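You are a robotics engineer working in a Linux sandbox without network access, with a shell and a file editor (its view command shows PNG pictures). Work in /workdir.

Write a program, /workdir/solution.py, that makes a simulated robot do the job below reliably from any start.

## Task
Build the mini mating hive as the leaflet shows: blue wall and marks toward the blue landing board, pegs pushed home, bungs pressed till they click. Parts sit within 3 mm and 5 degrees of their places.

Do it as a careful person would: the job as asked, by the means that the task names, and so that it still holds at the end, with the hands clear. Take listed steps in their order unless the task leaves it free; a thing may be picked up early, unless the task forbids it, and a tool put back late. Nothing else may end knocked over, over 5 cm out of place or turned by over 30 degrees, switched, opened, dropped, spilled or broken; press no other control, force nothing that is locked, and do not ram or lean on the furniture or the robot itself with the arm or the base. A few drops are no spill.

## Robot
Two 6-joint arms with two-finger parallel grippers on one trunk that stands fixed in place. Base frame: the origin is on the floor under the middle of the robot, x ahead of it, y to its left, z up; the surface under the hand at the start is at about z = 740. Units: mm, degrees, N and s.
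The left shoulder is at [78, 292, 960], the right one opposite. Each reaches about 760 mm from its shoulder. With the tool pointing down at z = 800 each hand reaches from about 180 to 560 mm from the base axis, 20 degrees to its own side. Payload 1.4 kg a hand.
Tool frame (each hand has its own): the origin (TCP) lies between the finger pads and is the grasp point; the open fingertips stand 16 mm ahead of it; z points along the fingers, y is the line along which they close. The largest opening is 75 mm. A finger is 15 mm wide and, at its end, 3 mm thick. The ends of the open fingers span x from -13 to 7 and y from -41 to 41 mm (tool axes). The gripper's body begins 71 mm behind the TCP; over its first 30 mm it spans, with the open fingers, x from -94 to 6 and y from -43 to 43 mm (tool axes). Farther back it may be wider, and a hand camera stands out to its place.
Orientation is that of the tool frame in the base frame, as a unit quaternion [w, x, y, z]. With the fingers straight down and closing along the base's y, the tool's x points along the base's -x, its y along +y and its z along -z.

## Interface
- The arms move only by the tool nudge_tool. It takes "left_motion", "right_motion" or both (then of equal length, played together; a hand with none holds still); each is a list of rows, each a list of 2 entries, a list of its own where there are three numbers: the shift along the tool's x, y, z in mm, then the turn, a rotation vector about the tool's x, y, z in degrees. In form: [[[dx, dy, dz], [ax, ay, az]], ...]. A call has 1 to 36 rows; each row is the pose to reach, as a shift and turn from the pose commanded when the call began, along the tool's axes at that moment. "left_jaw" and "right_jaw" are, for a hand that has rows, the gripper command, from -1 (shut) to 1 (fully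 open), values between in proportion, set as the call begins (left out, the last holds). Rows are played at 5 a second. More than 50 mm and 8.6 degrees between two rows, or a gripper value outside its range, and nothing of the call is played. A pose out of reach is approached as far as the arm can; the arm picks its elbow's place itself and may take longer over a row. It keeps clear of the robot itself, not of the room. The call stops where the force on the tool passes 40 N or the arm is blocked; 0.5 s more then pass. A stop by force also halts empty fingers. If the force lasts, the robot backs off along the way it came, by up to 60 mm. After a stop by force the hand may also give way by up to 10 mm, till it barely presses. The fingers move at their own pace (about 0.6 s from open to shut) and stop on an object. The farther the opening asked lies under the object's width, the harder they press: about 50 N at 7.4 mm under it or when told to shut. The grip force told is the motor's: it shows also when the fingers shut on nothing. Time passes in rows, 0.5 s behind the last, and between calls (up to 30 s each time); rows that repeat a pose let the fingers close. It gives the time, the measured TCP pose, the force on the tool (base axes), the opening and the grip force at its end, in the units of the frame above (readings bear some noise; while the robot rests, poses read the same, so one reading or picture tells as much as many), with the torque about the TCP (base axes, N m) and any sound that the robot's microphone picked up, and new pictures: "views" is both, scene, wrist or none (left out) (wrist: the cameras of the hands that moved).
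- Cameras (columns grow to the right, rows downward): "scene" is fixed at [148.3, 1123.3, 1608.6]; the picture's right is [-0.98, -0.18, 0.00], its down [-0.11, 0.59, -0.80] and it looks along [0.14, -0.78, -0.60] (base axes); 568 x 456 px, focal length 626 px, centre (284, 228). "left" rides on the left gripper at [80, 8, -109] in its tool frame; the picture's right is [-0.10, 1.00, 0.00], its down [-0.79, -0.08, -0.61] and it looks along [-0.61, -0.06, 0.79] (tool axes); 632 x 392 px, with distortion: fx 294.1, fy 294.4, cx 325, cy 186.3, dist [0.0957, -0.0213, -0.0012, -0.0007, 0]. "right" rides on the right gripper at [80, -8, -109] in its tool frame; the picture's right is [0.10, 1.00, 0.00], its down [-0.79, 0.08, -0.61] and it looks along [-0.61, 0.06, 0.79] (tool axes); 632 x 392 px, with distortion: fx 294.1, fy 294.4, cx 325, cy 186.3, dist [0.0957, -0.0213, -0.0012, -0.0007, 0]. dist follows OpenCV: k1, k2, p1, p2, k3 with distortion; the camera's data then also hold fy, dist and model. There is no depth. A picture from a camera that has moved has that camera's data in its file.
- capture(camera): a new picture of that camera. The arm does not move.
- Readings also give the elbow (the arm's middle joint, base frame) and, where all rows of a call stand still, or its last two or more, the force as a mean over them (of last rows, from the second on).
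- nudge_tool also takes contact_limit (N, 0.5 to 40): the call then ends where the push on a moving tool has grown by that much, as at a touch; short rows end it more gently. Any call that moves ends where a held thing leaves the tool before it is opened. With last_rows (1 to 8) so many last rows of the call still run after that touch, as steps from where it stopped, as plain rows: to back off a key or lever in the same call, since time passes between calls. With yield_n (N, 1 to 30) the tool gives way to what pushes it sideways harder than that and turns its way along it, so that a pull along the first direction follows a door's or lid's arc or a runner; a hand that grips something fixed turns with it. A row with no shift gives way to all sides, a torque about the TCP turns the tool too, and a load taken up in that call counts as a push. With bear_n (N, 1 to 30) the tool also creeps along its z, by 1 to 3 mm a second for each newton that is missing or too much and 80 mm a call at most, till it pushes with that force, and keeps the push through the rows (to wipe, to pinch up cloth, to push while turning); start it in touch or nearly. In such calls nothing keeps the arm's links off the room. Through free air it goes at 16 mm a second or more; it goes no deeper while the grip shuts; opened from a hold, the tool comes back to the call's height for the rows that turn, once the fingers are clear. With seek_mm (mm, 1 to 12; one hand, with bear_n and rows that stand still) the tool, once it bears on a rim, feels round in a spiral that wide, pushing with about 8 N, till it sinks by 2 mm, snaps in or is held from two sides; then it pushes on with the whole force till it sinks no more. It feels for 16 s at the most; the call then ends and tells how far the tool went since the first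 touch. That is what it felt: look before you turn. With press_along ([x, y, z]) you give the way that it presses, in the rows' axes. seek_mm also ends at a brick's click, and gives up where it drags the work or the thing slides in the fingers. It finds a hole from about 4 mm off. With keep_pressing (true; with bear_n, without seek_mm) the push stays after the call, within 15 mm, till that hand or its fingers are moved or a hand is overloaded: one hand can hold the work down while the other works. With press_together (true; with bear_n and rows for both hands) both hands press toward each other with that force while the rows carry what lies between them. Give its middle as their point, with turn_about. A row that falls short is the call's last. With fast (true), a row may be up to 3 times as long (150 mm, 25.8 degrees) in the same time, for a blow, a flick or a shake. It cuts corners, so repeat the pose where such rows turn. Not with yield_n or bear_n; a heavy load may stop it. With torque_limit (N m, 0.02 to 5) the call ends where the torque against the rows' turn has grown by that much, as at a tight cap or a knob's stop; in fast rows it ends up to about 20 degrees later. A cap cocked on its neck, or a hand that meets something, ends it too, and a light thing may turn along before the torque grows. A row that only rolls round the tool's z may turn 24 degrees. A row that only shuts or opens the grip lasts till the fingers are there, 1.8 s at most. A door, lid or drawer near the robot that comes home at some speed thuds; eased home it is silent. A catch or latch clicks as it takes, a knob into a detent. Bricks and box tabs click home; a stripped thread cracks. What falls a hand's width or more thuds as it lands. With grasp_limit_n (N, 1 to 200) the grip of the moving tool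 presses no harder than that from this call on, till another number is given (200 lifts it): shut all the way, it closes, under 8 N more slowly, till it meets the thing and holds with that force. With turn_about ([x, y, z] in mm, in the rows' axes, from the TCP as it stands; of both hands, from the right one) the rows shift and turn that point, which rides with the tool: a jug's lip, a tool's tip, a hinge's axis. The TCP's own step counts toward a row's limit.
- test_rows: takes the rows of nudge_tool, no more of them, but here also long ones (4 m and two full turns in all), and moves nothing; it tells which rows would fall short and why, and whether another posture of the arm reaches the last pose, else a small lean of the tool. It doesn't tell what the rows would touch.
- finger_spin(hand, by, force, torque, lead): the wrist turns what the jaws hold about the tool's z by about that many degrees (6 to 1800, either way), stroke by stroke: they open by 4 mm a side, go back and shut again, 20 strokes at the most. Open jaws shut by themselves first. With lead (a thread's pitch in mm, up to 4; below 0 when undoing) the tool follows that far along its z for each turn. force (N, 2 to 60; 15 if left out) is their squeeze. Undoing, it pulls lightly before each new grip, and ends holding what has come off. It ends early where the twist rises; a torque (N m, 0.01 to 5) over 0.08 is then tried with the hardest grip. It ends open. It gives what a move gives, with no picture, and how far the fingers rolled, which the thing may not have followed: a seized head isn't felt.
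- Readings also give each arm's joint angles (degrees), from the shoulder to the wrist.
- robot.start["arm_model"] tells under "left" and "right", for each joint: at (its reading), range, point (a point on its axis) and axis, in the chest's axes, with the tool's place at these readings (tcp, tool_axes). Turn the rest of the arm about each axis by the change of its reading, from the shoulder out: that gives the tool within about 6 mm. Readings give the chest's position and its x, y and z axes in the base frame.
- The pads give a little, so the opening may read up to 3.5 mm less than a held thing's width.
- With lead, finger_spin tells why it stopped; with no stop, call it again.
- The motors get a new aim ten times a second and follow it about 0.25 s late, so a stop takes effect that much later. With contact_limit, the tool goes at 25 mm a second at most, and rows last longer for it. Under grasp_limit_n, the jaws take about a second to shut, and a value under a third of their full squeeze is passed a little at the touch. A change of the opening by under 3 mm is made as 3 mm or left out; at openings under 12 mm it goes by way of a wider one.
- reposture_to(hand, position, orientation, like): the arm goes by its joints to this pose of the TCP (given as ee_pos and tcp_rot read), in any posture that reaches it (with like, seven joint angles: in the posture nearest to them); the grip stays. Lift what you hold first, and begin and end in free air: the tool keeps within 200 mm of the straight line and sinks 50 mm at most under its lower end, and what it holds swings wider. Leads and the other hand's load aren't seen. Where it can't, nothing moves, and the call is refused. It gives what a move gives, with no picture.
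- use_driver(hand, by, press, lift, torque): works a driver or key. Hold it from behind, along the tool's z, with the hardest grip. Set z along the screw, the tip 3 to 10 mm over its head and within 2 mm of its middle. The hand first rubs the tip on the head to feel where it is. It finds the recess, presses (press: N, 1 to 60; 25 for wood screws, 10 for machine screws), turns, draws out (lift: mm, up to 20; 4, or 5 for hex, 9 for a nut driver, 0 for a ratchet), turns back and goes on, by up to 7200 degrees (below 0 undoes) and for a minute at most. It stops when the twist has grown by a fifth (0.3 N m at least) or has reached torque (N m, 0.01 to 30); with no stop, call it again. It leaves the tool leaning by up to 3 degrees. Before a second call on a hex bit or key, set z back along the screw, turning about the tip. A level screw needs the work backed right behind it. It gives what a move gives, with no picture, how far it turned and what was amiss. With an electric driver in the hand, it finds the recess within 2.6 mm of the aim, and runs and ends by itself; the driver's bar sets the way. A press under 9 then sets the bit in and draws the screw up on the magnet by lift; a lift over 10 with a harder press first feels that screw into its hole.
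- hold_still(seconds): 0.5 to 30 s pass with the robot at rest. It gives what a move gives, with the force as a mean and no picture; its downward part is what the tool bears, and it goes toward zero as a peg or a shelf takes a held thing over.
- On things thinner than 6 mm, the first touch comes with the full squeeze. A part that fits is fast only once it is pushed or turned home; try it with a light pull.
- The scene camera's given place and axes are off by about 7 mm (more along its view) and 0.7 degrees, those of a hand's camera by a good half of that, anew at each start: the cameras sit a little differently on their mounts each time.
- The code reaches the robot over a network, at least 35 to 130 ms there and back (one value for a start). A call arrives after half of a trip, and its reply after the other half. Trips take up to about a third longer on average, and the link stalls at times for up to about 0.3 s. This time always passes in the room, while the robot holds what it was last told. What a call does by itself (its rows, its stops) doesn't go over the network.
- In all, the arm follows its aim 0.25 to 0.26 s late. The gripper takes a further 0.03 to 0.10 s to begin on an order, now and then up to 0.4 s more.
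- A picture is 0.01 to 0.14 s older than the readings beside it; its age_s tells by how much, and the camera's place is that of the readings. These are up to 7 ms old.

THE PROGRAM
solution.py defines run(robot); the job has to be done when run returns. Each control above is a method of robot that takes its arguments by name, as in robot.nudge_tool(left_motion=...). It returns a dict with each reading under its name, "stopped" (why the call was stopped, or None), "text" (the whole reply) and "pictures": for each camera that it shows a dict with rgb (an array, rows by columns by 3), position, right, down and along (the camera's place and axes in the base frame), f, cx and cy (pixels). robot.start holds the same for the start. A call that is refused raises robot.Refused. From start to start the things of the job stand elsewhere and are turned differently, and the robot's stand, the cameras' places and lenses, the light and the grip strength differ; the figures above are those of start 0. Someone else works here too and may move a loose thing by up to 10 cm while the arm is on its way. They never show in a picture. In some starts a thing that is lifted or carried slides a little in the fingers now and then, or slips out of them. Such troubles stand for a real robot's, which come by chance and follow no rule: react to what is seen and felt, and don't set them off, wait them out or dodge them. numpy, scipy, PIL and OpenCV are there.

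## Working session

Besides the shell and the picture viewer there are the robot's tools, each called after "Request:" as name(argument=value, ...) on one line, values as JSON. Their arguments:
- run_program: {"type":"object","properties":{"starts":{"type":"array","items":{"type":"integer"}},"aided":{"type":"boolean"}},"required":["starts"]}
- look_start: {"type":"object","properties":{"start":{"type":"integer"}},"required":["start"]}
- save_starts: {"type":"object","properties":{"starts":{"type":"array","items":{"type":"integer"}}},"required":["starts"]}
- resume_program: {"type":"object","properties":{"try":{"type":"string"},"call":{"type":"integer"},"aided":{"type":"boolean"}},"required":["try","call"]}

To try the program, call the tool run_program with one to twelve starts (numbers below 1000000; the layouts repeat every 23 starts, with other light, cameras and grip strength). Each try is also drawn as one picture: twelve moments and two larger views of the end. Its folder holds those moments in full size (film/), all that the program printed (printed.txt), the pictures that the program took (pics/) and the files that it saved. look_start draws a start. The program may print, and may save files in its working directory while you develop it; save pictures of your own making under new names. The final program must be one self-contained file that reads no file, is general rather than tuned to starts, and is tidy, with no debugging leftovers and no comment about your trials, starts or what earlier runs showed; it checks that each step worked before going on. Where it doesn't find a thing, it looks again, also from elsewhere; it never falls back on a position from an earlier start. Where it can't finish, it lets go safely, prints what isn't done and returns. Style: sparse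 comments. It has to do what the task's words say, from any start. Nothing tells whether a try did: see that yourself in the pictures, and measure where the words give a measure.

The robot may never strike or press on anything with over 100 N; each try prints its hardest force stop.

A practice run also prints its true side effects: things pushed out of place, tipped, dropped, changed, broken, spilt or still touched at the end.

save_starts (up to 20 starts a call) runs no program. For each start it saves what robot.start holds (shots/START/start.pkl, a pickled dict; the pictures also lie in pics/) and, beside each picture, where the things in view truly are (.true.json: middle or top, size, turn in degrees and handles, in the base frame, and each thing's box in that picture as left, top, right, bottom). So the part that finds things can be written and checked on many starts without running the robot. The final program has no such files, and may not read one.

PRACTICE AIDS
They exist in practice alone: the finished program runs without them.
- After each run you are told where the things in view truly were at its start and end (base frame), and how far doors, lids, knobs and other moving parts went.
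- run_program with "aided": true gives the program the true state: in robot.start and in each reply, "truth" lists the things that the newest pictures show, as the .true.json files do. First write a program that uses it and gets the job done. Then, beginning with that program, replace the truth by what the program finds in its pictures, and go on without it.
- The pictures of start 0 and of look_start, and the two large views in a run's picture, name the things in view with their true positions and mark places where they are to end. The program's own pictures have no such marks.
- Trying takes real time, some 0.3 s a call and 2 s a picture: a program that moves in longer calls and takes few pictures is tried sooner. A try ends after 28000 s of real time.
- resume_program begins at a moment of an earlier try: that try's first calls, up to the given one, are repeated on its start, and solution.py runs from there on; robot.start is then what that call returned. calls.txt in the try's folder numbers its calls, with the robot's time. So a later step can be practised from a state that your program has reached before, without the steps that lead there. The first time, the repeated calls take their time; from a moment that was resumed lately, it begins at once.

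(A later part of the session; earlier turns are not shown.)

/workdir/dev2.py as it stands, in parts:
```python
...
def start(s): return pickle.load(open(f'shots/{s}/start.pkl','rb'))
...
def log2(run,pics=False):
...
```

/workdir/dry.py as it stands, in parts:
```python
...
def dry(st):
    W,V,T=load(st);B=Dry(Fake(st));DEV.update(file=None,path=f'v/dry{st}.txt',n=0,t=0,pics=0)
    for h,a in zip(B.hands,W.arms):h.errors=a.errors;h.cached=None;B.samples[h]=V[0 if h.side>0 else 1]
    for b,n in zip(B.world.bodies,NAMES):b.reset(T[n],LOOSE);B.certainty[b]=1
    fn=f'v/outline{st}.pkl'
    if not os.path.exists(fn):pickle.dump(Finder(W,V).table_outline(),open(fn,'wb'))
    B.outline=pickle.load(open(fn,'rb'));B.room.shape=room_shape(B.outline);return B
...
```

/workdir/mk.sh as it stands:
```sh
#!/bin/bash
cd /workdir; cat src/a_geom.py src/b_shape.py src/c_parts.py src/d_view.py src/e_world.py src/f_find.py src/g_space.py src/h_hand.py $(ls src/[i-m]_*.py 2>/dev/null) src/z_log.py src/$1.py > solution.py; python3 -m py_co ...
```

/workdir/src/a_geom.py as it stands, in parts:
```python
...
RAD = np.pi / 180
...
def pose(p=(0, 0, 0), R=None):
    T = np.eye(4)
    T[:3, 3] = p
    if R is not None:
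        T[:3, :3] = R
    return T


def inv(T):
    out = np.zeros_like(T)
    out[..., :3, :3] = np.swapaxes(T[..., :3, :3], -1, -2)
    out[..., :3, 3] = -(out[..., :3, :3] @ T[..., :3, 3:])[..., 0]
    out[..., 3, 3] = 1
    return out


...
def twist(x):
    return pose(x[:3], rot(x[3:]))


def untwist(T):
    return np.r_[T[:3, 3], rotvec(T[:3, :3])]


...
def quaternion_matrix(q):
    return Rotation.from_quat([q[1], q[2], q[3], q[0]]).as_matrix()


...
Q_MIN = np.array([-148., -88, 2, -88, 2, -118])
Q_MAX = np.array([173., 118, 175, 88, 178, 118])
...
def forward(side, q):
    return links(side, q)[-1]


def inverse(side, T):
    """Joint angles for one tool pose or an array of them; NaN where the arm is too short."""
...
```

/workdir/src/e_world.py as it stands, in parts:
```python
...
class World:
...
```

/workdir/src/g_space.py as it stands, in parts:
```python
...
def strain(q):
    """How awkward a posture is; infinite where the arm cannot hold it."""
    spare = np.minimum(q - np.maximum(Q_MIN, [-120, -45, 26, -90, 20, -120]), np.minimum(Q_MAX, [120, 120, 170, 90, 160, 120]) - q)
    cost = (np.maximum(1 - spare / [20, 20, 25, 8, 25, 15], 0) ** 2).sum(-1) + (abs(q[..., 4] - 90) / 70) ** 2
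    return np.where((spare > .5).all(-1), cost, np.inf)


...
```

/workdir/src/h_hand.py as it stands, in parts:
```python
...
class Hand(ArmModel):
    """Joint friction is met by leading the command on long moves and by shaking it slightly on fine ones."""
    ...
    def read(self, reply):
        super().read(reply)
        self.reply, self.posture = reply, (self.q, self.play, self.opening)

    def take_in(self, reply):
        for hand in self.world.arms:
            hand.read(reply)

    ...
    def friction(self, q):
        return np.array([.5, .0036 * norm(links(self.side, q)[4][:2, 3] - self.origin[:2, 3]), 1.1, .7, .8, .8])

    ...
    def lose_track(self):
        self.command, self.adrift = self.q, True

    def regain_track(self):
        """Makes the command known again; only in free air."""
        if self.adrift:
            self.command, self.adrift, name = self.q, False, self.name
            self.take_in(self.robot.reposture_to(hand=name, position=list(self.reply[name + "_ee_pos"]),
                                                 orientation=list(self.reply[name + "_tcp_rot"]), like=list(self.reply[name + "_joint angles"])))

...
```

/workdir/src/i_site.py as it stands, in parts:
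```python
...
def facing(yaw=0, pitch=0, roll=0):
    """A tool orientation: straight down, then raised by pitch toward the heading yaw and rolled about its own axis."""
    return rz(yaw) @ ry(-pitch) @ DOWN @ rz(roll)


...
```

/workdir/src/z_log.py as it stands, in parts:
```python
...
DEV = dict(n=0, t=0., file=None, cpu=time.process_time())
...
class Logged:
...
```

```bash
cd /workdir; cut -c1-190 runs/015_start14/dev.txt | head -110
```

```text
  42    73    see lrllrrlr flo:92/2664
  42    73   search wall rack 0.77 False [379. 429. 740.] [ -0.  -0. -90.]
  42    73   search frame rack 0.84 False [ 372. -106.  740.] [ -0.  -0. -97.]
  42    73   search lid 0.91 False [266. 431. 740.] [  0.   0. -89.]
  42    73   search cover 0.94 False [ 260. -226.  740.] [  0.   0. -89.]
  42    73    see llllllllllrrrrrrrrrr flo:92/3570 walr:58/1134 frar:60/1502 blu:81/808 gre:74/736 par:79/644 lon3:80/919 lon4:81/777 fra5:84/1082 fra6:90/858 fra7:91/848 fra8:90/933 lid:92/
  42    73   search cup 0.81 False [ 436. -246.  740.] [  0.   0. 179.]
  42    73   search ladder 0.77 False [ 625. -144.  740.] [  0.   0. -90.]
  42    73   search screen 0.89 False [231. 206. 740.] [ 0.  0. 91.]
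  42    73   search small rack 0.8 False [218. 102. 740.] [ -0.  -0. -93.]
  42    73   search yellow slide 0.88 False [198. 103. 750.] [  0.  -1. -92.]
  42    73   search white slide 0.78 False [591. 218. 743.] [  39.  -87. -109.]
  42    73   search bung 0.73 False [422.  42. 762.] [  5.  -6. -94.]
  42    73   search bung 0.92 False [540.   0. 751.] [ -0.  -3. -10.]
  42    73   search peg 0.78 False [237.  -9. 750.] [  3.  -3. -93.]
  42    73   search peg 0.82 False [188.  -6. 751.] [  3.  -0. -94.]
  42    73    see llllllllllrrrrrrrrrr flo:94/3305 walr:57/1128 frar:65/1312 smar:87/1508 blu:82/825 gre:73/739 par:78/670 lon3:78/994 lon4:83/825 fra5:84/1087 fra6:91/799 fra7:93/757 fra8:9
  42    73 CHECKPOINT 0 cpu 43
  42    73 aside bung
  42    73  pick bung left lay 8.2 lean 0 w 33.0 [  -4.  -12.   18.  106. -146.    0.]
  44   108    see l flo:99/456 frar:68/262 fra5:82/225 fra6:87/184 fra7:92/73 fra8:100/42 cov:62/45 cup:39/44 whi:66/44 bun16:67/57 bun17:83/30
  46   112    see l flo:99/327 frar:65/173 fra5:75/130 fra6:86/115 fra7:95/63 fra8:88/33 whi:79/24 bun16:57/30 bun17:77/31
  47   114    at grasp [ 0.7 -1.2 -3.3 -0.2 -0.3  0.1]
  48   116    at grasp [-0.4 -0.6  2.6 -0.1  0.2 -0.1]
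  49   118    at grasp [ 1.6  2.3  4.4 -0.2  0.6  0.1]
  50   121  TROUBLE Mislaid('the bung is not where it was thought to be')
  50   121  find bung
  60   149    see lrrl flo:88/2221 walr:58/419 frar:54/409 blu:71/55 gre:66/58 par:82/149 lon3:79/277 lon4:84/230 fra5:85/381 fra6:84/427 fra7:84/345 fra8:88/197 lid:96/140 lad:96/50 whi:89/
  60   149   search bung 0.83 True [422.  41. 763.] [  1.  -1. -94.]
  60   149  pick bung left lay 8.2 lean 0 w 33.0 [   0.    0.   13.  106. -146.    0.]
  62   159    see l flo:99/414 frar:61/274 fra5:84/175 fra6:84/211 fra7:89/128 fra8:92/51 cov:100/26 cup:39/41 whi:81/26 bun16:71/56 bun17:96/28
  64   162    see l flo:99/472 frar:59/275 fra5:83/183 fra6:82/190 fra7:94/117 fra8:97/76 cup:0/8 whi:83/12 bun16:78/59 bun17:78/36
  65   165    at grasp [-2.4 -2.2 -2.6 -0.1 -0.4  0.1]
  66   167    at grasp [ 0.7 -0.   4.  -0.2  0.4  0.1]
  67   169    at grasp [ 2.   1.5  4.2 -0.2  0.3  0.1]
  68   172  TROUBLE Mislaid('the bung is not where it was thought to be')
  68   172  find bung
  77   198    see lllr flo:90/2110 walr:62/169 frar:64/769 lon3:82/57 lon4:100/35 fra5:72/367 fra6:71/241 fra7:81/349 fra8:85/307 cov:62/253 cup:76/37 lad:53/96 whi:77/138 bun17:88/147 smar:
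  77   198   search bung 0.72 True [421.  41. 763.] [  1.  -0. -94.]
  77   198  pick bung left lay 8.2 lean 0 w 33.0 [   1.    4.   18.  106. -146.    0.]
  80   212    see l flo:99/390 frar:60/281 fra5:83/180 fra6:83/218 fra7:90/131 fra8:88/48 cov:100/33 cup:29/45 whi:71/28 bun16:71/55 bun17:89/28
  82   215    see l flo:99/310 frar:62/174 fra5:78/120 fra6:79/139 fra7:92/84 fra8:89/55 whi:70/10 bun16:70/33 bun17:88/32
  83   218    at grasp [-1.8 -3.  -2.   0.3 -0.7  0.3]
  84   220    at grasp [-0.7 -1.5  3.1  0.1  0.1  0.2]
  85   222    at grasp [ 5.8  0.3  5.9 -0.3  1.1  0.1]
  86   225  TROUBLE Mislaid('the bung is not where it was thought to be')
  86   225  find bung
  95   248    see llrr flo:87/1981 frar:69/411 smar:86/370 fra5:87/464 fra6:85/571 fra7:88/281 fra8:73/132 cov:89/295 cup:47/57 whi:93/123 bun17:88/43 peg18:94/34 walr:63/378 blu:81/162 gre:
  95   248   search bung 0.76 True [421.  41. 763.] [  1.  -1. -94.]
  95   248  pick bung left lay 8.2 lean 0 w 33.0 [  -4.    1.   18. -178.   28.    0.]
  98   264    see l flo:92/433 walr:57/46 smar:68/79 blu:67/49 gre:7/28 lid:94/210 scr:99/179 whi:78/9 bun16:79/56 bun17:100/52
 100   268    see l flo:93/303 walr:57/42 blu:63/27 lid:94/143 scr:97/39 bun16:81/36 bun17:100/33
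 101   270    at grasp [ 0.2 -1.1 -2.9  0.4 -0.3 -0.2]
 102   272    at grasp [-2.8  1.8  1.8 -0.3 -0.3 -0. ]
 103   274    at grasp [ 1.6  0.1 -0.1 -0.  -0.1  0.2]
 104   275    width 31.9 33.0 57.3
 106   278    see l flo:88/514 walr:58/50 frar:67/12 blu:100/26 lid:92/157 scr:93/54 bun16:84/68 bun17:92/66
 106   278    in hand [  5.7   0.   17.1 177.7 -28.1  -1.4]
 106   278  move bung left lay 7.6
 108   285    see l flo:89/497 frar:68/34 smar:97/38 fra5:71/14 cov:73/83 bun16:75/69 bun17:59/22 peg18:83/12
 108   285    in hand [  5.8  -0.   16.9 177.6 -28.1  -2.9]
 110   288    see l flo:88/322 frar:52/23 smar:100/21 cov:72/64 bun16:75/56 bun17:22/9
 110   288    in hand [ 5.900e+00 -1.000e-01  1.700e+01  1.776e+02 -2.810e+01 -3.300e+00]
 110   288    line 6.5 3.9 2.53 [ 1.04  2.21 -2.77  0.09 -0.71 -0.04]
 112   291    see l flo:89/322 frar:58/24 smar:95/20 cov:71/58 bun16:76/55 bun17:33/12
 112   291    in hand [ 5.800e+00 -1.000e-01  1.710e+01  1.777e+02 -2.820e+01 -3.400e+00]
 112   291    line 6.5 3.0 1.14 [ 0.32  1.06 -3.59 -0.02 -0.26 -0.1 ]
 114   294    see l flo:89/320 frar:58/26 smar:95/21 fra5:89/9 cov:68/59 bun16:75/55 bun17:31/13
 114   294    in hand [ 5.800e+00 -1.000e-01  1.720e+01  1.776e+02 -2.820e+01 -3.600e+00]
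 114   294    line 6.5 6.7 0.69 [-0.58  0.28  0.17  0.08 -0.21 -0.02]
 115   296    lower -1.0 [10.3  9.9] [4.4, -2.0, 1.0]
 117   302    see l flo:89/319 frar:64/25 smar:100/19 cov:71/58 bun16:71/56 bun17:31/13
 117   302    in hand [ 5.700e+00 -1.000e-01  1.730e+01  1.776e+02 -2.820e+01 -3.600e+00]
 117   302    lower -1.0 [2.  0.6] [-3.0, 1.0, 0.0]
 119   307    see l flo:88/312 frar:68/25 smar:100/13 fra5:78/9 cov:68/56 bun16:78/55 bun17:43/14
 119   307    in hand [ 5.700e+00 -1.000e-01  1.730e+01  1.776e+02 -2.820e+01 -3.700e+00]
 119   307    lower -1.0 [2.9 3.8] [2.2, 0.5, 0.2]
 121   313    see l flo:88/315 frar:60/25 smar:100/17 cov:72/57 bun16:76/55 bun17:30/10
 121   313    in hand [  5.7  -0.2  17.4 177.6 -28.2  -3.7]
 121   313    lower -1.0 [2.2 2.2] [-2.4, 1.5, 0.7]
 123   319    see l flo:86/302 frar:67/27 smar:100/12 fra5:75/8 cov:65/60 bun16:75/55 bun17:43/14
 123   319    in hand [  5.7  -0.2  17.4 177.6 -28.2  -3.9]
 123   319    lower -1.0 [2.  5.9] [-2.0, 0.6, 0.4]
 123   319  TROUBLE Trouble('the bung is stuck')
 124   321  move bung left lay 7.6
 126   324    see l flo:89/479 frar:59/82 fra5:59/44 cov:71/122 bun16:77/71 bun17:72/32
 126   324    in hand [  5.8  -0.2  17.2 177.6 -28.2  -4.2]
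 128   327    see l flo:88/311 frar:54/56 fra5:60/20 cov:72/69 bun16:78/55 bun17:33/12
 128   327    in hand [  5.7  -0.2  17.3 177.6 -28.2  -3.8]
 128   327    line 6.5 2.1 3.01 [ 0.97  2.67 -4.59  0.71 -0.27 -0.06]
 130   330    see l flo:88/309 frar:54/61 fra5:59/22 cov:58/59 bun16:75/55 bun17:29/14
 130   330    in hand [  5.7  -0.2  17.4 177.7 -28.2  -3.7]
 130   330    line 6.5 6.6 0.81 [-0.55 -0.57 -0.    0.28  0.3  -0.04]
 131   332    lower -1.0 [2.7 3.7] [0.6, 0.7, 0.6]
 133   338    see l flo:88/296 frar:54/65 fra5:53/17 cov:72/57 bun16:84/55 bun17:18/11
 133   338    in hand [  5.6  -0.2  17.5 177.7 -28.3  -3.5]
 133   338    lower -1.0 [1.5 3.3] [3.3, -1.1, 0.7]
 135   343    see l flo:83/298 frar:44/63 fra5:60/15 cov:69/54 bun16:81/54 bun17:0/9
 135   343    in hand [  5.6  -0.2  17.5 177.7 -28.3  -3.5]
 135   343    lower -1.0 [2.8 3.8] [-6.1, 1.6, 0.5]
 137   349    see l flo:86/288 frar:53/72 fra5:53/17 cov:68/47 bun16:75/56 bun17:18/11
 137   349    in hand [  5.5  -0.2  17.5 177.7 -28.3  -3.6]
 137   349    lower -1.0 [2.  7.5] [3.5, -1.8, 0.4]
 139   354    see l flo:89/292 frar:60/70 fra5:53/15 cov:65/46 bun16:80/55 bun17:83/12
 139   354    in hand [  5.5  -0.3  17.5 177.6 -28.3  -3.6]
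 139   354    lower -1.0 [2.1 7.8] [-0.2, -0.7, 0.1]
 139   354  TROUBLE Trouble('the bung is stuck')
 140   357  move bung left lay 7.6
 142   364    see l flo:74/408 walr:44/290 blu:69/45 gre:75/77 par:79/76 lon3:85/80 whi:77/52 bun16:85/71
 142   364    in hand [   5.7   -0.2   17.1 -177.7   28.3    2.5]
```

```bash
cd /workdir && cat src/t5.py src/t6.py; grep -n "def log2" -A10 dev2.py; ls runs
```

```text
def ori(yaw=0,pitch=0,lean=0): return rz(yaw)@ry(-pitch)@rx(lean)@DOWN
def run(robot):
    robot=Logged(robot);W=World();A=ArmModel(W,'left');o=robot.start;A.read(o);S=dict(c=A.q.copy(),o=o);sd=1
    F=[t for t in o['truth'] if t['name']=='hive floor'][0]['centre']
    def play(cs,**kw):
        C=forward(sd,S['c']);rows=[untwist(inv(C)@forward(sd,c)) for c in cs]
        o=robot.nudge_tool(left_motion=[[r[:3].tolist(),r[3:].tolist()] for r in rows],**kw);S['c']=np.array(cs[-1]);A.read(o);S['o']=o;return o
    def go(T,**kw):
        q=inverse(sd,T);c=S['c'];n=int(max(*(np.array(gap(forward(sd,c),T))/[30,6]),1))+1
        return play([c+(q-c)*k/n for k in range(1,n+1)]+[q]*2,**kw)
    go(pose([350,150,1000],ori(0)));go(pose([F[0]-20,F[1],960],ori(0,10)),views='wrist');go(pose([F[0]+20,F[1]+30,930],ori(30,0)),views='wrist')
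    go(pose([F[0]+30,F[1],890],ori(0,0)),views='wrist');c0=S['c'].copy()
    amp=np.array([1.3,2.6,2.6,1.9,1.9,1.9]);per=np.array([36,48,44,40,32,28])
    for k in range(1,100):
        ph=(k/per+.25)%1;play([c0+amp*(1-4*abs(ph-.5))*[1,1,-1,1,1,1]],views='wrist')
    rng=np.random.default_rng(2);d=np.zeros(6)
    for k in range(50):
        d=.6*d+rng.normal(size=6)*amp*.6;d=np.clip(d,-amp*1.3,amp*1.3);c=c0+d;play([(S['c']+c)/2,c],views='wrist')
        if k%5==0:play([c],views='wrist')
def ori(yaw=0,pitch=0,lean=0): return rz(yaw)@ry(-pitch)@rx(lean)@DOWN
def run(robot):
    robot=Logged(robot);W=World();AA=[ArmModel(W,'left'),ArmModel(W,'right')];o=robot.start
    for A in AA:A.read(o);A.c=A.q.copy()
    def play(cs,**kw):
        for A,c in zip(AA,cs):
            C=forward(A.side,A.c);rows=[untwist(inv(C)@forward(A.side,x)) for x in c];kw[A.name+'_motion']=[[r[:3].tolist(),r[3:].tolist()] for r in rows];A.c=np.array(c[-1])
        kw['left_motion']=kw['left_motion'];o=robot.nudge_tool(fast=True,**kw)
        for A in AA:A.read(o)
    def go(Ts):
        play([[A.c+(inverse(A.side,T)-A.c)*min(k,14)/14 for k in range(1,17)] for A,T in zip(AA,Ts)])
    def band(A,q):
        r=np.hypot(*(links(A.side,q)[4][:2,3]-[60,300*A.side]));return np.array([.5,.0036*r,1.1,.7,.8,.8])
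    rng=np.random.default_rng(1);R=[];sg=np.array([1,1,-1,1,1,1])
    go([pose([380,300,990],ori(20)),pose([380,-300,990],ori(0))])
    H=[pose([480,300,930],ori(70)),pose([380,-250,930],ori(0,15))];go(H)
    for trial in range(8):
      for k in (1.,1.4,1.8,2.3):
        gs=[inverse(A.side,pose(rng.uniform(-5,5,3))@h) for A,h in zip(AA,H)];bs=[band(A,g) for A,g in zip(AA,gs)];s=rng.choice([-1,1],6)
        play([[g+b*s*x for x in (1.2,2.2,2.2)] for g,b in zip(gs,bs)]);pre=[A.c-A.q for A in AA];e0=[A.q-g for A,g in zip(AA,gs)]
        last=(-1)**trial;am=[k*last*(-1)**i for i in range(13)]
        if trial>=4:am=am[:8]+[a*f for a,f in zip(am[8:],(.9,.8,.7,.55,.4))]
        play([[g+b*s]+[g]+[g+b*sg*a for a in am]+[g] for g,b in zip(gs,bs)])
        R.append((trial,k,s,bs,pre,e0,[A.q-g for A,g in zip(AA,gs)]))
    pickle.dump(R,open('R.pk','wb'))
82:def log2(run,pics=False):
83-    L=[];f=open(f'runs/{run}/log.pk','rb')
84-    while True:
85-        try:L.append(pickle.load(f))
86-        except EOFError:break
87-    import glob
88-    for cam in ('left','right','scene'):
89-        fs=sorted(glob.glob(f'runs/{run}/pics/*_{cam}.png'),key=lambda x:int(os.path.basename(x).split('_')[0]));ps=[o['pictures'][cam] for o in L if cam in o['pictures']]
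90-        for p,x in zip(ps,fs if len(fs)<=len(ps)+1 else fs[-len(ps):]):p['file']=x
91-    return L
92-def pic(run,o,cam):
002_start1
004_start0
005_start1
006_start15
006_start21
006_start35
006_start36
007_start36
008_start1
008_start15
008_start21
009_start1
009_start7
010_start1
010_start15
011_start0
011_start1
011_start10
011_start11
011_start2
011_start3
011_start4
011_start5
011_start6
011_start7
011_start8
011_start9
012_start12
012_start13
012_start14
012_start15
012_start16
012_start17
012_start18
012_start19
012_start20
012_start21
012_start22
013_start0
014_start0
014_start14
014_start4
015_start0
015_start14
015_start4
```

```bash
cd /workdir && cat > jl.py <<'E'
exec(open('dev2.py').read())
def calls(run):
    """(n, side, command rows in joint space, q before, q after, reply)"""
    L=log2(run);q={};C={};out=[]
    for o in L:
        if 'left_ee_pos' not in o or 'left_joint angles' not in o:continue
        for name,side in(('left',1),('right',-1)):
            qq=np.delete(o[name+'_joint angles'],2);r=o['kw'].get(name+'_motion')
            if o['call']=='start':C[name]=forward(side,qq);C[name]=pose(o[name+'_ee_pos'],quaternion_matrix(o[name+'_tcp_rot']))
            if o['call']=='reposture_to' and o['kw']['hand']==name:C[name]=pose(o['kw']['position'],quaternion_matrix(o['kw']['orientation']))
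            if r and o['call']=='nudge_tool':
                Ts=np.array([C[name]]+[C[name]@twist(np.r_[a,b]) for a,b in r]);C[name]=Ts[-1];out.append((o['n'],side,inverse(side,Ts),q[name],qq,o))
            q[name]=qq
    return out
if __name__=='__main__':
    for n,side,c,q0,q1,o in calls(sys.argv[1]):
        if int(sys.argv[2])<=n<=int(sys.argv[3]):print(n,side,len(c)-1,'q',q1.round(0),'cmd-q',(c[-1]-q1).round(1),'moved',(q1-q0).round(1),'last',(c[-2]-c[-1]).round(1)[:2])
E
python3 jl.py 015_start14 44 116 | awk '$2==1' | cut -c1-200 | grep -v " 1 1 q" | head -40
```

```text
45 1 9 q [36. 45. 79. 48. 91. 19.] cmd-q [ 0.   0.7 -0.9  0.2 -0.3  0. ] moved [-0.6  2.4  0.1 -2.8 -0.3 -0.5] last [-0.5 -1.8]
47 1 10 q [36. 48. 80. 45. 91. 19.] cmd-q [-0.1  1.  -1.   0.  -0.3 -0.1] moved [ 0.   3.7  0.7 -3.7 -0.3  0. ] last [0.5 1.8]
48 1 7 q [36. 50. 79. 45. 91. 19.] cmd-q [-0.1  0.  -0.4  0.  -0.2 -0.2] moved [-0.1  1.3 -0.8  0.  -0.2  0. ] last [-0.5 -1.8]
49 1 7 q [36. 50. 80. 45. 91. 18.] cmd-q [ 0.  -0.3 -0.6  0.1 -0.2  0.2] moved [-0.1  0.   0.5 -0.1  0.  -0.4] last [-0.5 -1.8]
50 1 10 q [36. 47. 78. 49. 91. 18.] cmd-q [ 0.1 -0.6 -0.4  0.3 -0.2  0.2] moved [ 0.  -3.1 -2.   4.7  0.   0.1] last [0.5 1.8]
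51 1 9 q [ 45.  31.  95.  40. 113.  72.] cmd-q [ 0.4 -1.8  0.7 -0.8  1.3  1.4] moved [  9.1 -15.3  17.7  -9.3  21.8  53.7] last [-0.3  0.5]
53 1 18 q [-59.  18.  75.  83.  92.   1.] cmd-q [-0.4 -1.2 -0.6  0.2 -1.  -0.9] moved [-103.7  -13.   -20.8   42.8  -21.4  -71.6] last [0.8 0.1]
59 1 25 q [ 28.  41.  79.  60.  65. -93.] cmd-q [ 0.2  1.5  0.6 -0.6 -1.3 -1.2] moved [ 86.8  23.2   4.4 -23.4 -25.9 -94. ] last [-0.6 -0.2]
61 1 16 q [35. 50. 66. 58. 90. 18.] cmd-q [ 0.4  1.1 -0.5 -0.5  0.9  1.2] moved [  7.7   8.2 -12.5  -1.3  25.  111.2] last [-0.1 -0.1]
63 1 9 q [35. 51. 69. 55. 90. 18.] cmd-q [-0.2  0.4 -0.5  0.  -0.1 -0.2] moved [ 0.   1.3  2.9 -3.5  0.   0.1] last [-0.5 -1.9]
65 1 10 q [35. 54. 70. 51. 90. 18.] cmd-q [-0.2  0.2  0.3 -0.4 -0.3 -0.3] moved [ 0.   3.5  0.7 -4.   0.  -0.2] last [0.5 1.9]
66 1 7 q [35. 55. 70. 50. 90. 18.] cmd-q [-0.1 -0.5  0.2 -0.2 -0.3 -0.2] moved [-0.2  0.6  0.6 -0.4 -0.1 -0.2] last [-0.5 -1.9]
67 1 7 q [35. 55. 71. 50. 90. 18.] cmd-q [-0.1 -0.4 -0.5  0.2 -0.3  0. ] moved [ 0.  -0.5  0.9 -0.4  0.  -0.2] last [-0.5 -1.9]
68 1 10 q [35. 52. 69. 55. 90. 18.] cmd-q [-0.1 -1.  -0.4  0.3 -0.2  0. ] moved [ 0.  -2.2 -2.7  5.1 -0.1  0.1] last [0.5 1.9]
69 1 5 q [33. 48. 65. 62. 90. 37.] cmd-q [-0.5 -2.2 -0.7  0.7 -0.5  1.2] moved [-2.2 -4.4 -3.6  7.4  0.  19.6] last [0.2 0.4]
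71 1 19 q [ 27.  41.  79.  60.  66. -94.] cmd-q [-0.5 -1.8  0.7 -0.7 -1.4 -0.9] moved [  -5.6   -6.8   13.6   -2.8  -24.6 -131.6] last [0. 0.]
73 1 16 q [ 28.  11. 147. -29.  73. -10.] cmd-q [-0.1 -1.1  1.2 -2.5  0.9  1.5] moved [  1.  -30.   68.1 -88.9   8.2  84. ] last [0.  0.4]
75 1 24 q [-59.  18.  76.  82.  92.   1.] cmd-q [-0.4  1.2 -1.2  0.8  0.6  0.5] moved [-87.2   6.9 -71.8 112.5  17.8  10.2] last [ 1.2 -0.2]
79 1 18 q [35. 51. 62. 62. 90. 18.] cmd-q [ 0.2  1.  -0.3 -1.  -0.3  0.5] moved [ 94.4  32.9 -13.  -21.   -1.8  16.5] last [-0.7 -0.2]
81 1 9 q [35. 52. 66. 58. 90. 17.] cmd-q [ 0.   0.4 -0.9 -0.1  0.1  0. ] moved [-0.4  0.9  3.9 -3.8  0.1 -0.4] last [-0.5 -1.9]
83 1 10 q [35. 55. 68. 52. 90. 18.] cmd-q [-0.2  0.5 -0.8  0.4  0.1 -0. ] moved [ 0.1  2.9  1.8 -5.3  0.1  0.2] last [0.5 1.9]
84 1 7 q [35. 56. 67. 53. 90. 18.] cmd-q [-0.1 -0.3 -0.3  0.3  0.2  0. ] moved [-0.1  1.  -0.6  0.4  0.  -0.1] last [-0.5 -1.9]
85 1 7 q [35. 56. 69. 53. 90. 18.] cmd-q [-0.1 -0.5 -1.3  0.3  0.  -0. ] moved [ 0.  -0.2  1.3  0.   0.2  0.1] last [-0.5 -1.9]
86 1 11 q [35. 54. 64. 58. 90. 17.] cmd-q [ 0.1 -1.1  0.3 -0.3 -0.   0.3] moved [-0.3 -2.  -4.7  5.6  0.  -0.4] last [-0.5 -1.9]
87 1 6 q [37. 50. 61. 64. 90. -7.] cmd-q [ 0.4 -1.7 -0.8  0.5 -0.3 -1.4] moved [  2.8  -4.3  -2.8   6.2   0.  -24.4] last [-0.2  0.3]
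89 1 16 q [ 45.  40.  80.  58. 115. 100.] cmd-q [ 0.4 -1.8  0.6 -0.5  1.1  1.2] moved [  7.5  -9.4  18.5  -6.7  24.5 107.7] last [-0.1  0.1]
91 1 18 q [-59.  18.  73.  83.  92.   1.] cmd-q [-0.6 -1.4  0.6 -0.  -1.2 -1. ] moved [-104.   -22.    -6.5   25.3  -22.8  -99. ] last [0.8 0.2]
97 1 18 q [ 30.  37.  87.  50.  90. 102.] cmd-q [ 0.4  1.3  0.7 -0.7 -0.7  1.2] moved [ 89.1  18.9  14.2 -33.   -1.5 101.3] last [-0.7 -0.1]
99 1 10 q [ 30.  39.  89.  46.  90. 102.] cmd-q [ 0.  -0.2  0.4 -0.4 -0.5 -0. ] moved [-0.3  2.5  1.2 -4.   0.   0. ] last [0.5 1.7]
101 1 10 q [ 30.  42.  92.  41.  90. 103.] cmd-q [-0.1  0.2 -0.2 -0.2 -0.4 -0.3] moved [ 0.1  2.9  3.2 -5.8 -0.5  0.3] last [0.5 1.7]
102 1 7 q [ 30.  43.  92.  40.  90. 102.] cmd-q [ 0.1  0.  -0.5 -0.1 -0.5  0. ] moved [-0.2  0.5  0.3 -0.1 -0.1 -0.5] last [-0.5 -1.7]
103 1 7 q [ 30.  43.  92.  41.  90. 102.] cmd-q [-0.1 -0.  -0.2 -0.2 -0.3 -0.1] moved [ 0.3  0.  -0.5  0.1 -0.2  0.3] last [-0.5 -1.7]
105 1 9 q [ 30.  41.  91.  44.  90. 102.] cmd-q [ 0.2 -0.8 -0.4 -0.1 -0.3 -0.1] moved [-0.1 -1.4 -1.1  3.4  0.   0. ] last [-0.5 -1.7]
107 1 26 q [ 23.  64.  50.  62.  89. -63.] cmd-q [-0.2  1.7 -1.1 -0.8  0.9 -1.1] moved [  -6.7   22.4  -40.6   17.8   -0.7 -165. ] last [ 0.  -0.4]
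109 1 8 q [ 23.  64.  53.  58.  88. -63.] cmd-q [-0.2 -0.1 -0.8  0.1 -0.5 -0.2] moved [ 0.2  0.2  3.  -3.1 -0.4  0.1] last [0.5 2. ]
111 1 7 q [ 23.  64.  54.  58.  88. -63.] cmd-q [-0.1 -0.1 -1.4  0.5 -0.5 -0.1] moved [-0.1 -0.2  0.6 -0.6 -0.3 -0.2] last [-0.5 -2. ]
113 1 7 q [ 23.  64.  52.  59.  88. -63.] cmd-q [-0.  -0.3 -0.5 -0.1 -0.3 -0.1] moved [-0.1  0.1 -1.   0.9 -0.2  0. ] last [-0.5 -2. ]
115 1 7 q [ 23.  64.  51.  58.  88. -64.] cmd-q [-0.1 -0.2  1.5 -0.8 -0.3  0.1] moved [ 0.   0.2 -1.  -0.9 -0.1 -0.3] last [-0.5 -2. ]
116 1 21 q [ 23.  63.  54.  57.  88. -64.] cmd-q [-0.1  0.4 -1.5  0.6 -0.2  0.1] moved [ 0.  -0.7  2.9 -1.  -0.1  0. ] last [-0.5 -2. ]
```

```bash
cd /workdir && grep -n "def plot" -A14 dev2.py | head -30; cat > q.py <<'E'
exec(open('jl.py').read().split("if __name__")[0])
ims=[]
for run in('009_start1','009_start7'):
    C=[c for c in calls(run) if len(c[2])<=3]
    print(run,len(C),C[0][4])
    for j in range(5):
        im=np.full((300,300,3),255,np.uint8);s=[70,36,36,50,50][j]
        for k in range(-4,5):cv2.line(im,(150+k*s,0),(150+k*s,300),(220,)*3);cv2.line(im,(0,150+k*s),(300,150+k*s),(220,)*3)
        for n,sd,c,q0,q1,o in C:
            cv2.circle(im,(int(150+s*(c[-1,j]-q0[j])),int(150-s*(c[-1,j]-q1[j]))),2,(255,0,0) if len(c)==3 else (0,0,255),-1)
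        ims.append(im)
cv2.imwrite('v/a.png',np.vstack([np.hstack(ims[:5]),np.hstack(ims[5:])])[:,:,::-1])
E
rm -f v/a.png; python3 q.py
```

```text
94:def plot(series,w=420,h=330,title=''):
95-    im=np.full((h,w,3),255,np.uint8);X=np.concatenate([s[0] for s in series]);Y=np.concatenate([s[1] for s in series]);x0,x1,y0,y1=X.min(),X.max(),Y.min(),Y.max()
96-    f=lambda x,y:(int(35+(x-x0)/(x1-x0+1e-9)*(w-45)),int(h-20-(y-y0)/(y1-y0+1e-9)*(h-40)))
97-    for lo,hi,ax in((x0,x1,0),(y0,y1,1)):
98-        st=10**np.floor(np.log10((hi-lo)/2+1e-9));st*=1 if (hi-lo)/st<8 else 2 if (hi-lo)/st<14 else 5
99-        for t in np.arange(np.ceil(lo/st),hi/st)*st:
100-            a,b=(f(t,y0),f(t,y1)) if ax==0 else (f(x0,t),f(x1,t));cv2.line(im,a,b,(220,220,220));cv2.putText(im,f'{t:.3g}',(a[0]-10,h-5) if ax==0 else (0,a[1]+4),0,.38,(0,0,0),1,cv2.LINE_AA)
101-    for s,c in zip(series,[(200,0,0),(0,0,220),(0,150,0),(200,120,0),(150,0,150),(0,150,150)]*3):
102-        p=[f(*z) for z in zip(s[0],s[1])]
103-        if len(s)<3:
104-            for a,b in zip(p,p[1:]):cv2.line(im,a,b,c,1,cv2.LINE_AA)
105-        for a in p:cv2.circle(im,a,2,c,-1)
106-    cv2.putText(im,title,(40,14),0,.5,(0,0,0),1,cv2.LINE_AA);return im
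107-
108-_Body=Body
009_start1 159 [19.  53.1 46.7 80.4 90.6 19.9]Traceback (most recent call last):
  File "/workdir/q.py", line 5, in <module>
    print(run,len(C),C[0][4])
                     ~^^^
IndexError: list index out of range
```

```bash
cd /workdir && sed -i "s/for run in('009_start1','009_start7')/for run in('009_start1',)/; s/np.vstack(\[np.hstack(ims\[:5\]),np.hstack(ims\[5:\])\])/np.hstack(ims)/" q.py && python3 q.py; head -3 runs/009_start7/printed.txt; wc -l runs/009*/calls.txt runs/010*/calls.txt runs/008*/calls.txt
```

```text
009_start1 159 [19.  53.1 46.7 80.4 90.6 19.9]
numpy/linalg/_linalg.py:2431: RuntimeWarning: invalid value encountered in det
  r = _umath_linalg.det(a, signature=signature)
Traceback (most recent call last):
```

View /workdir/v/a.png

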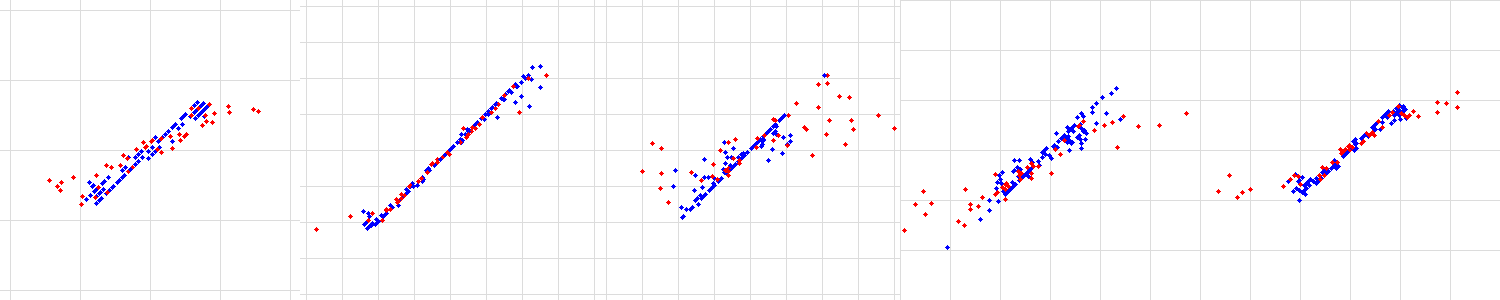

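```bash
cd /workdir && which gcc cc clang tcc g++ rustc go; python3 -c "import numba" ; python3 -c "import mujoco"
cat > src/t10.py <<'E'

def run(robot):
    robot = Logged(robot); W = World(); HH = [Hand(W, n, robot) for n in ("left", "right")]
    rng = np.random.default_rng(int(abs(robot.start["right_ee_pos"][1]) * 10)); fam = []
    def play(cs):
        kw = {}
        for h, c in zip(HH, cs):
            C = inv(forward(h.side, h.command)); kw[h.name + "_motion"] = [[r[:3].tolist(), r[3:].tolist()] for r in [untwist(C @ forward(h.side, x)) for x in c]]; h.command = np.array(c[-1])
        o = robot.nudge_tool(fast=True, **kw); HH[0].take_in(o)
        if o["stopped"]:
            for h in HH: h.lose_track(); h.regain_track()
    def go(qs):
        play([[h.command + (q - h.command) * (1 - np.cos(np.pi * k / 18)) / 2 for k in range(1, 19)] for h, q in zip(HH, qs)])
    for block in range(12):
        Hs = []
        for h in HH:
            while True:
                r, a = rng.uniform(230, 600), rng.uniform(-28, 25)
                T = pose([60 + r * np.cos(a * RAD), h.side * (300 + r * np.sin(a * RAD)), rng.uniform(925, 950)], facing(a * h.side, rng.uniform(0, 25) * (r > 400), rng.uniform(-80, 80)))
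                q = inverse(h.side, T)
                if np.isfinite(strain(q)) and q[3] < 79 and q[2] > 40 and abs(T[1, 3]) > 130: break
            Hs.append(T)
        go([inverse(h.side, T) for h, T in zip(HH, Hs)])
        for trial in range(44):
            kind = rng.choice(5, p=[.3, .3, .15, .1, .15]); n = rng.choice([1, 2, 3, 5]); m = rng.choice([2, 4, 6, 9]); cs = []; par = []
            for h, H in zip(HH, Hs):
                b = h.friction(h.q); q0 = h.q; g = inverse(h.side, pose(rng.uniform(-1, 1, 3) * [4, 4, 14]) @ H); sag = h.USUAL_SAG
                if kind == 0:
                    lead = b * np.sign(g - q0) * rng.uniform(.7, 1.3); pre = rng.random() < .5; back = rng.choice([1, 0, 0])
                    c = [q0 + lead * (1 if pre else 0)] + [q0 + (g - q0) * k / n + lead for k in range(1, n + 1)] + [g + lead * back]; par.append((pre, back))
                elif kind == 1:
                    k = rng.uniform(1.8, 4); sg = np.r_[1, 1, rng.choice([-1, 1], 4)] * rng.choice([-1, 1]); end = rng.uniform(.3, 1)
                    am = np.linspace(k, k * end, m + 2) * (-1) ** np.arange(m + 2)
                    c = [q0 + (g - q0) * min(1, (i + 1) / 2) + a * b * sg for i, a in enumerate(am)] + [g]; par.append((k, sg, end))
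                elif kind == 2:
                    a = rng.uniform(1, 3.5, 6) * rng.choice([-1, 0, 1], 6); a[1:4] = abs(a[1:4]) * np.where(abs(g - q0) > 1.5, np.sign(g - q0), np.sign(a))[1:4]
                    c = [q0, q0 + a * b, q0]; par.append(a)
                elif kind == 3:
                    d = np.r_[rng.normal(size=6) * .5] * [1, 0, 0, 1, 1, 1]; lead = b * np.sign(d)
                    c = [q0 + lead] + [q0 + d * k / n + lead for k in range(1, n + 1)]; par.append(d)
                else:
                    d = np.r_[rng.normal(size=6) * .5] * [1, 0, 0, 1, 1, 1]; k = rng.uniform(1.8, 3.5); end = rng.uniform(.3, 1)
                    c = [q0 + d + a * b * [1, 0, 0, 1, 1, 1] for a in np.linspace(k, k * end, m + 2) * (-1) ** np.arange(m + 2)] + [q0 + d]; par.append((d, k, end))
                cs.append(np.clip(np.array(c) + sag, Q_MIN, Q_MAX))
            play(cs); fam.append((DEV["n"], kind, n, m, par))
        pickle.dump(fam, open("fam.pk", "wb"))
E
./mk.sh t10
```

```text
which: no gcc in (/usr/local/sbin:/usr/local/bin:/usr/sbin:/usr/bin:/sbin:/bin)
which: no cc in (/usr/local/sbin:/usr/local/bin:/usr/sbin:/usr/bin:/sbin:/bin)
which: no clang in (/usr/local/sbin:/usr/local/bin:/usr/sbin:/usr/bin:/sbin:/bin)
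which: no tcc in (/usr/local/sbin:/usr/local/bin:/usr/sbin:/usr/bin:/sbin:/bin)
which: no g++ in (/usr/local/sbin:/usr/local/bin:/usr/sbin:/usr/bin:/sbin:/bin)
which: no rustc in (/usr/local/sbin:/usr/local/bin:/usr/sbin:/usr/bin:/sbin:/bin)
which: no go in (/usr/local/sbin:/usr/local/bin:/usr/sbin:/usr/bin:/sbin:/bin)
Traceback (most recent call last):
  File "<string>", line 1, in <module>
    import numba
ModuleNotFoundError: No module named 'numba'
```

Request:
run_program(starts=[3,5,10], aided=true)

```text
start 3: the program crashed; ended at 34 s after 18 calls; force stops 0; side effects: none; picture: runs/016_start3/film.png
truly, at the start (base frame, mm): hive floor middle [395.0, 80.0, 747.0], turned -90.0 degrees; long side wall middle [504.0, 351.0, 807.0], turned -80.0 degrees; long side wall middle [537.0, 357.0, 807.0], turned -80.0 degrees; entrance wall middle [404.0, 333.0, 811.0], turned -80.0 degrees; vent wall middle [436.0, 339.0, 811.0], turned -80.0 degrees; feeder partition middle [472.0, 345.0, 800.0], turned -80.0 degrees; floor screen middle [223.0, 167.0, 750.0], turned -33.0 degrees; feeder cup middle [620.0, -341.0, 788.0], turned 88.0 degrees; feeder ladder middle [464.0, -339.0, 789.0], turned 118.0 degrees; mini frame middle [391.0, -158.0, 788.0], turned -121.0 degrees; mini frame middle [423.0, -178.0, 788.0], turned -121.0 degrees; mini frame middle [456.0, -198.0, 788.0], turned -121.0 degrees; mini frame middle [488.0, -218.0, 788.0], turned -121.0 degrees; entrance slide middle [303.0, 106.0, 754.0], turned 128.0 degrees; vent slide middle [553.0, -6.0, 744.0], turned -155.0 degrees; inner cover middle [246.0, -230.0, 751.0], turned -91.0 degrees
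truly, at the end (base frame, mm): hive floor middle [395.0, 80.0, 747.0], turned -90.0 degrees; long side wall middle [504.0, 351.0, 807.0], turned -80.0 degrees; long side wall middle [537.0, 357.0, 807.0], turned -80.0 degrees; entrance wall middle [404.0, 333.0, 811.0], turned -80.0 degrees; vent wall middle [436.0, 339.0, 811.0], turned -80.0 degrees; feeder partition middle [472.0, 345.0, 800.0], turned -80.0 degrees; floor screen middle [223.0, 167.0, 750.0], turned -33.0 degrees; feeder cup middle [620.0, -341.0, 788.0], turned 88.0 degrees; feeder ladder middle [464.0, -339.0, 789.0], turned 118.0 degrees; mini frame middle [391.0, -158.0, 788.0], turned -121.0 degrees; mini frame middle [423.0, -178.0, 788.0], turned -121.0 degrees; mini frame middle [456.0, -198.0, 788.0], turned -121.0 degrees; mini frame middle [488.0, -218.0, 788.0], turned -121.0 degrees; entrance slide middle [303.0, 106.0, 754.0], turned 128.0 degrees; vent slide middle [553.0, -6.0, 744.0], turned -155.0 degrees; inner cover middle [246.0, -230.0, 751.0], turned -91.0 degrees
Traceback (most recent call last):
  File "solution.py", line 2156, in run
    play(cs); fam.append((DEV["n"], kind, n, m, par))
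    ~~~~^^^^
  File "solution.py", line 2120, in play
    o = robot.nudge_tool(fast=True, **kw); HH[0].take_in(o)
  File "solution.py", line 2077, in call
    o = f(*a, **kw)
Refused: row 2 steps farther than a row can; nothing moved

start 5: the program crashed; ended at 48 s after 28 calls; force stops 0; side effects: none; picture: runs/016_start5/film.png
truly, at the start (base frame, mm): hive floor middle [477.0, 12.0, 747.0], turned -91.0 degrees; long side wall middle [530.0, 373.0, 807.0], turned -98.0 degrees; long side wall middle [563.0, 369.0, 807.0], turned -98.0 degrees; entrance wall middle [429.0, 388.0, 811.0], turned -98.0 degrees; vent wall middle [461.0, 383.0, 811.0], turned -98.0 degrees; feeder partition middle [497.0, 378.0, 800.0], turned -98.0 degrees; floor screen middle [266.0, 140.0, 750.0], turned -2.0 degrees; feeder cup middle [619.0, -286.0, 788.0], turned 156.0 degrees; feeder ladder middle [478.0, -450.0, 789.0], turned 128.0 degrees; mini frame middle [416.0, -232.0, 788.0], turned -86.0 degrees; mini frame middle [454.0, -229.0, 788.0], turned -86.0 degrees; mini frame middle [492.0, -226.0, 788.0], turned -86.0 degrees; mini frame middle [530.0, -224.0, 788.0], turned -86.0 degrees; entrance slide middle [207.0, 21.0, 744.0], turned 167.0 degrees; vent slide middle [269.0, -170.0, 744.0], turned 43.0 degrees; inner cover middle [298.0, -361.0, 751.0], turned -95.0 degrees
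truly, at the end (base frame, mm): hive floor middle [477.0, 12.0, 747.0], turned -91.0 degrees; long side wall middle [530.0, 373.0, 807.0], turned -98.0 degrees; long side wall middle [563.0, 369.0, 807.0], turned -98.0 degrees; entrance wall middle [429.0, 388.0, 811.0], turned -98.0 degrees; vent wall middle [461.0, 383.0, 811.0], turned -98.0 degrees; feeder partition middle [497.0, 378.0, 800.0], turned -98.0 degrees; floor screen middle [266.0, 140.0, 750.0], turned -2.0 degrees; feeder cup middle [619.0, -286.0, 788.0], turned 156.0 degrees; mini frame middle [416.0, -232.0, 788.0], turned -86.0 degrees; mini frame middle [454.0, -229.0, 788.0], turned -86.0 degrees; mini frame middle [492.0, -226.0, 788.0], turned -86.0 degrees; mini frame middle [530.0, -224.0, 788.0], turned -86.0 degrees; entrance slide middle [207.0, 21.0, 744.0], turned 167.0 degrees; vent slide middle [269.0, -170.0, 744.0], turned 43.0 degrees; inner cover middle [298.0, -361.0, 751.0], turned -95.0 degrees; hive lid middle [316.0, 329.0, 753.0], turned -89.0 degrees
Traceback (most recent call last):
  File "solution.py", line 2156, in run
    play(cs); fam.append((DEV["n"], kind, n, m, par))
    ~~~~^^^^
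  File "solution.py", line 2120, in play
    o = robot.nudge_tool(fast=True, **kw); HH[0].take_in(o)
  File "solution.py", line 2077, in call
    o = f(*a, **kw)
Refused: row 2 steps farther than a row can; nothing moved

start 10: the program crashed; ended at 208 s after 107 calls; force stops 0; side effects: none; picture: runs/016_start10/film.png
truly, at the start (base frame, mm): hive floor middle [434.0, 22.0, 747.0], turned -89.0 degrees; long side wall middle [474.0, 368.0, 807.0], turned -85.0 degrees; long side wall middle [507.0, 371.0, 807.0], turned -85.0 degrees; entrance wall middle [372.0, 360.0, 811.0], turned -85.0 degrees; vent wall middle [405.0, 363.0, 811.0], turned -85.0 degrees; feeder partition middle [441.0, 366.0, 800.0], turned -85.0 degrees; floor screen middle [266.0, 117.0, 750.0], turned -98.0 degrees; feeder cup middle [519.0, -438.0, 788.0], turned -119.0 degrees; feeder ladder middle [390.0, -465.0, 789.0], turned -117.0 degrees; mini frame middle [403.0, -201.0, 788.0], turned -107.0 degrees; mini frame middle [440.0, -212.0, 788.0], turned -107.0 degrees; mini frame middle [476.0, -223.0, 788.0], turned -107.0 degrees; mini frame middle [513.0, -234.0, 788.0], turned -107.0 degrees; entrance slide middle [209.0, 23.0, 776.0], turned 12.0 degrees; vent slide middle [300.0, -12.0, 765.0], turned -81.0 degrees; inner cover middle [255.0, -313.0, 751.0], turned -100.0 degrees
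truly, at the end (base frame, mm): hive floor middle [434.0, 22.0, 747.0], turned -89.0 degrees; long side wall middle [474.0, 368.0, 807.0], turned -85.0 degrees; long side wall middle [507.0, 371.0, 807.0], turned -85.0 degrees; entrance wall middle [372.0, 360.0, 811.0], turned -85.0 degrees; vent wall middle [405.0, 363.0, 811.0], turned -85.0 degrees; feeder partition middle [441.0, 366.0, 800.0], turned -85.0 degrees; floor screen middle [266.0, 117.0, 750.0], turned -98.0 degrees; feeder cup middle [519.0, -438.0, 788.0], turned -119.0 degrees; feeder ladder middle [390.0, -465.0, 789.0], turned -117.0 degrees; mini frame middle [403.0, -201.0, 788.0], turned -107.0 degrees; mini frame middle [440.0, -212.0, 788.0], turned -107.0 degrees; mini frame middle [476.0, -223.0, 788.0], turned -107.0 degrees; mini frame middle [513.0, -234.0, 788.0], turned -107.0 degrees; vent slide middle [300.0, -12.0, 765.0], turned -81.0 degrees; inner cover middle [255.0, -313.0, 751.0], turned -100.0 degrees; hive lid middle [244.0, 341.0, 753.0], turned -88.0 degrees
Traceback (most recent call last):
  File "solution.py", line 2156, in run
    play(cs); fam.append((DEV["n"], kind, n, m, par))
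    ~~~~^^^^
  File "solution.py", line 2120, in play
    o = robot.nudge_tool(fast=True, **kw); HH[0].take_in(o)
  File "solution.py", line 2077, in call
    o = f(*a, **kw)
Refused: row 2 steps farther than a row can; nothing moved
```

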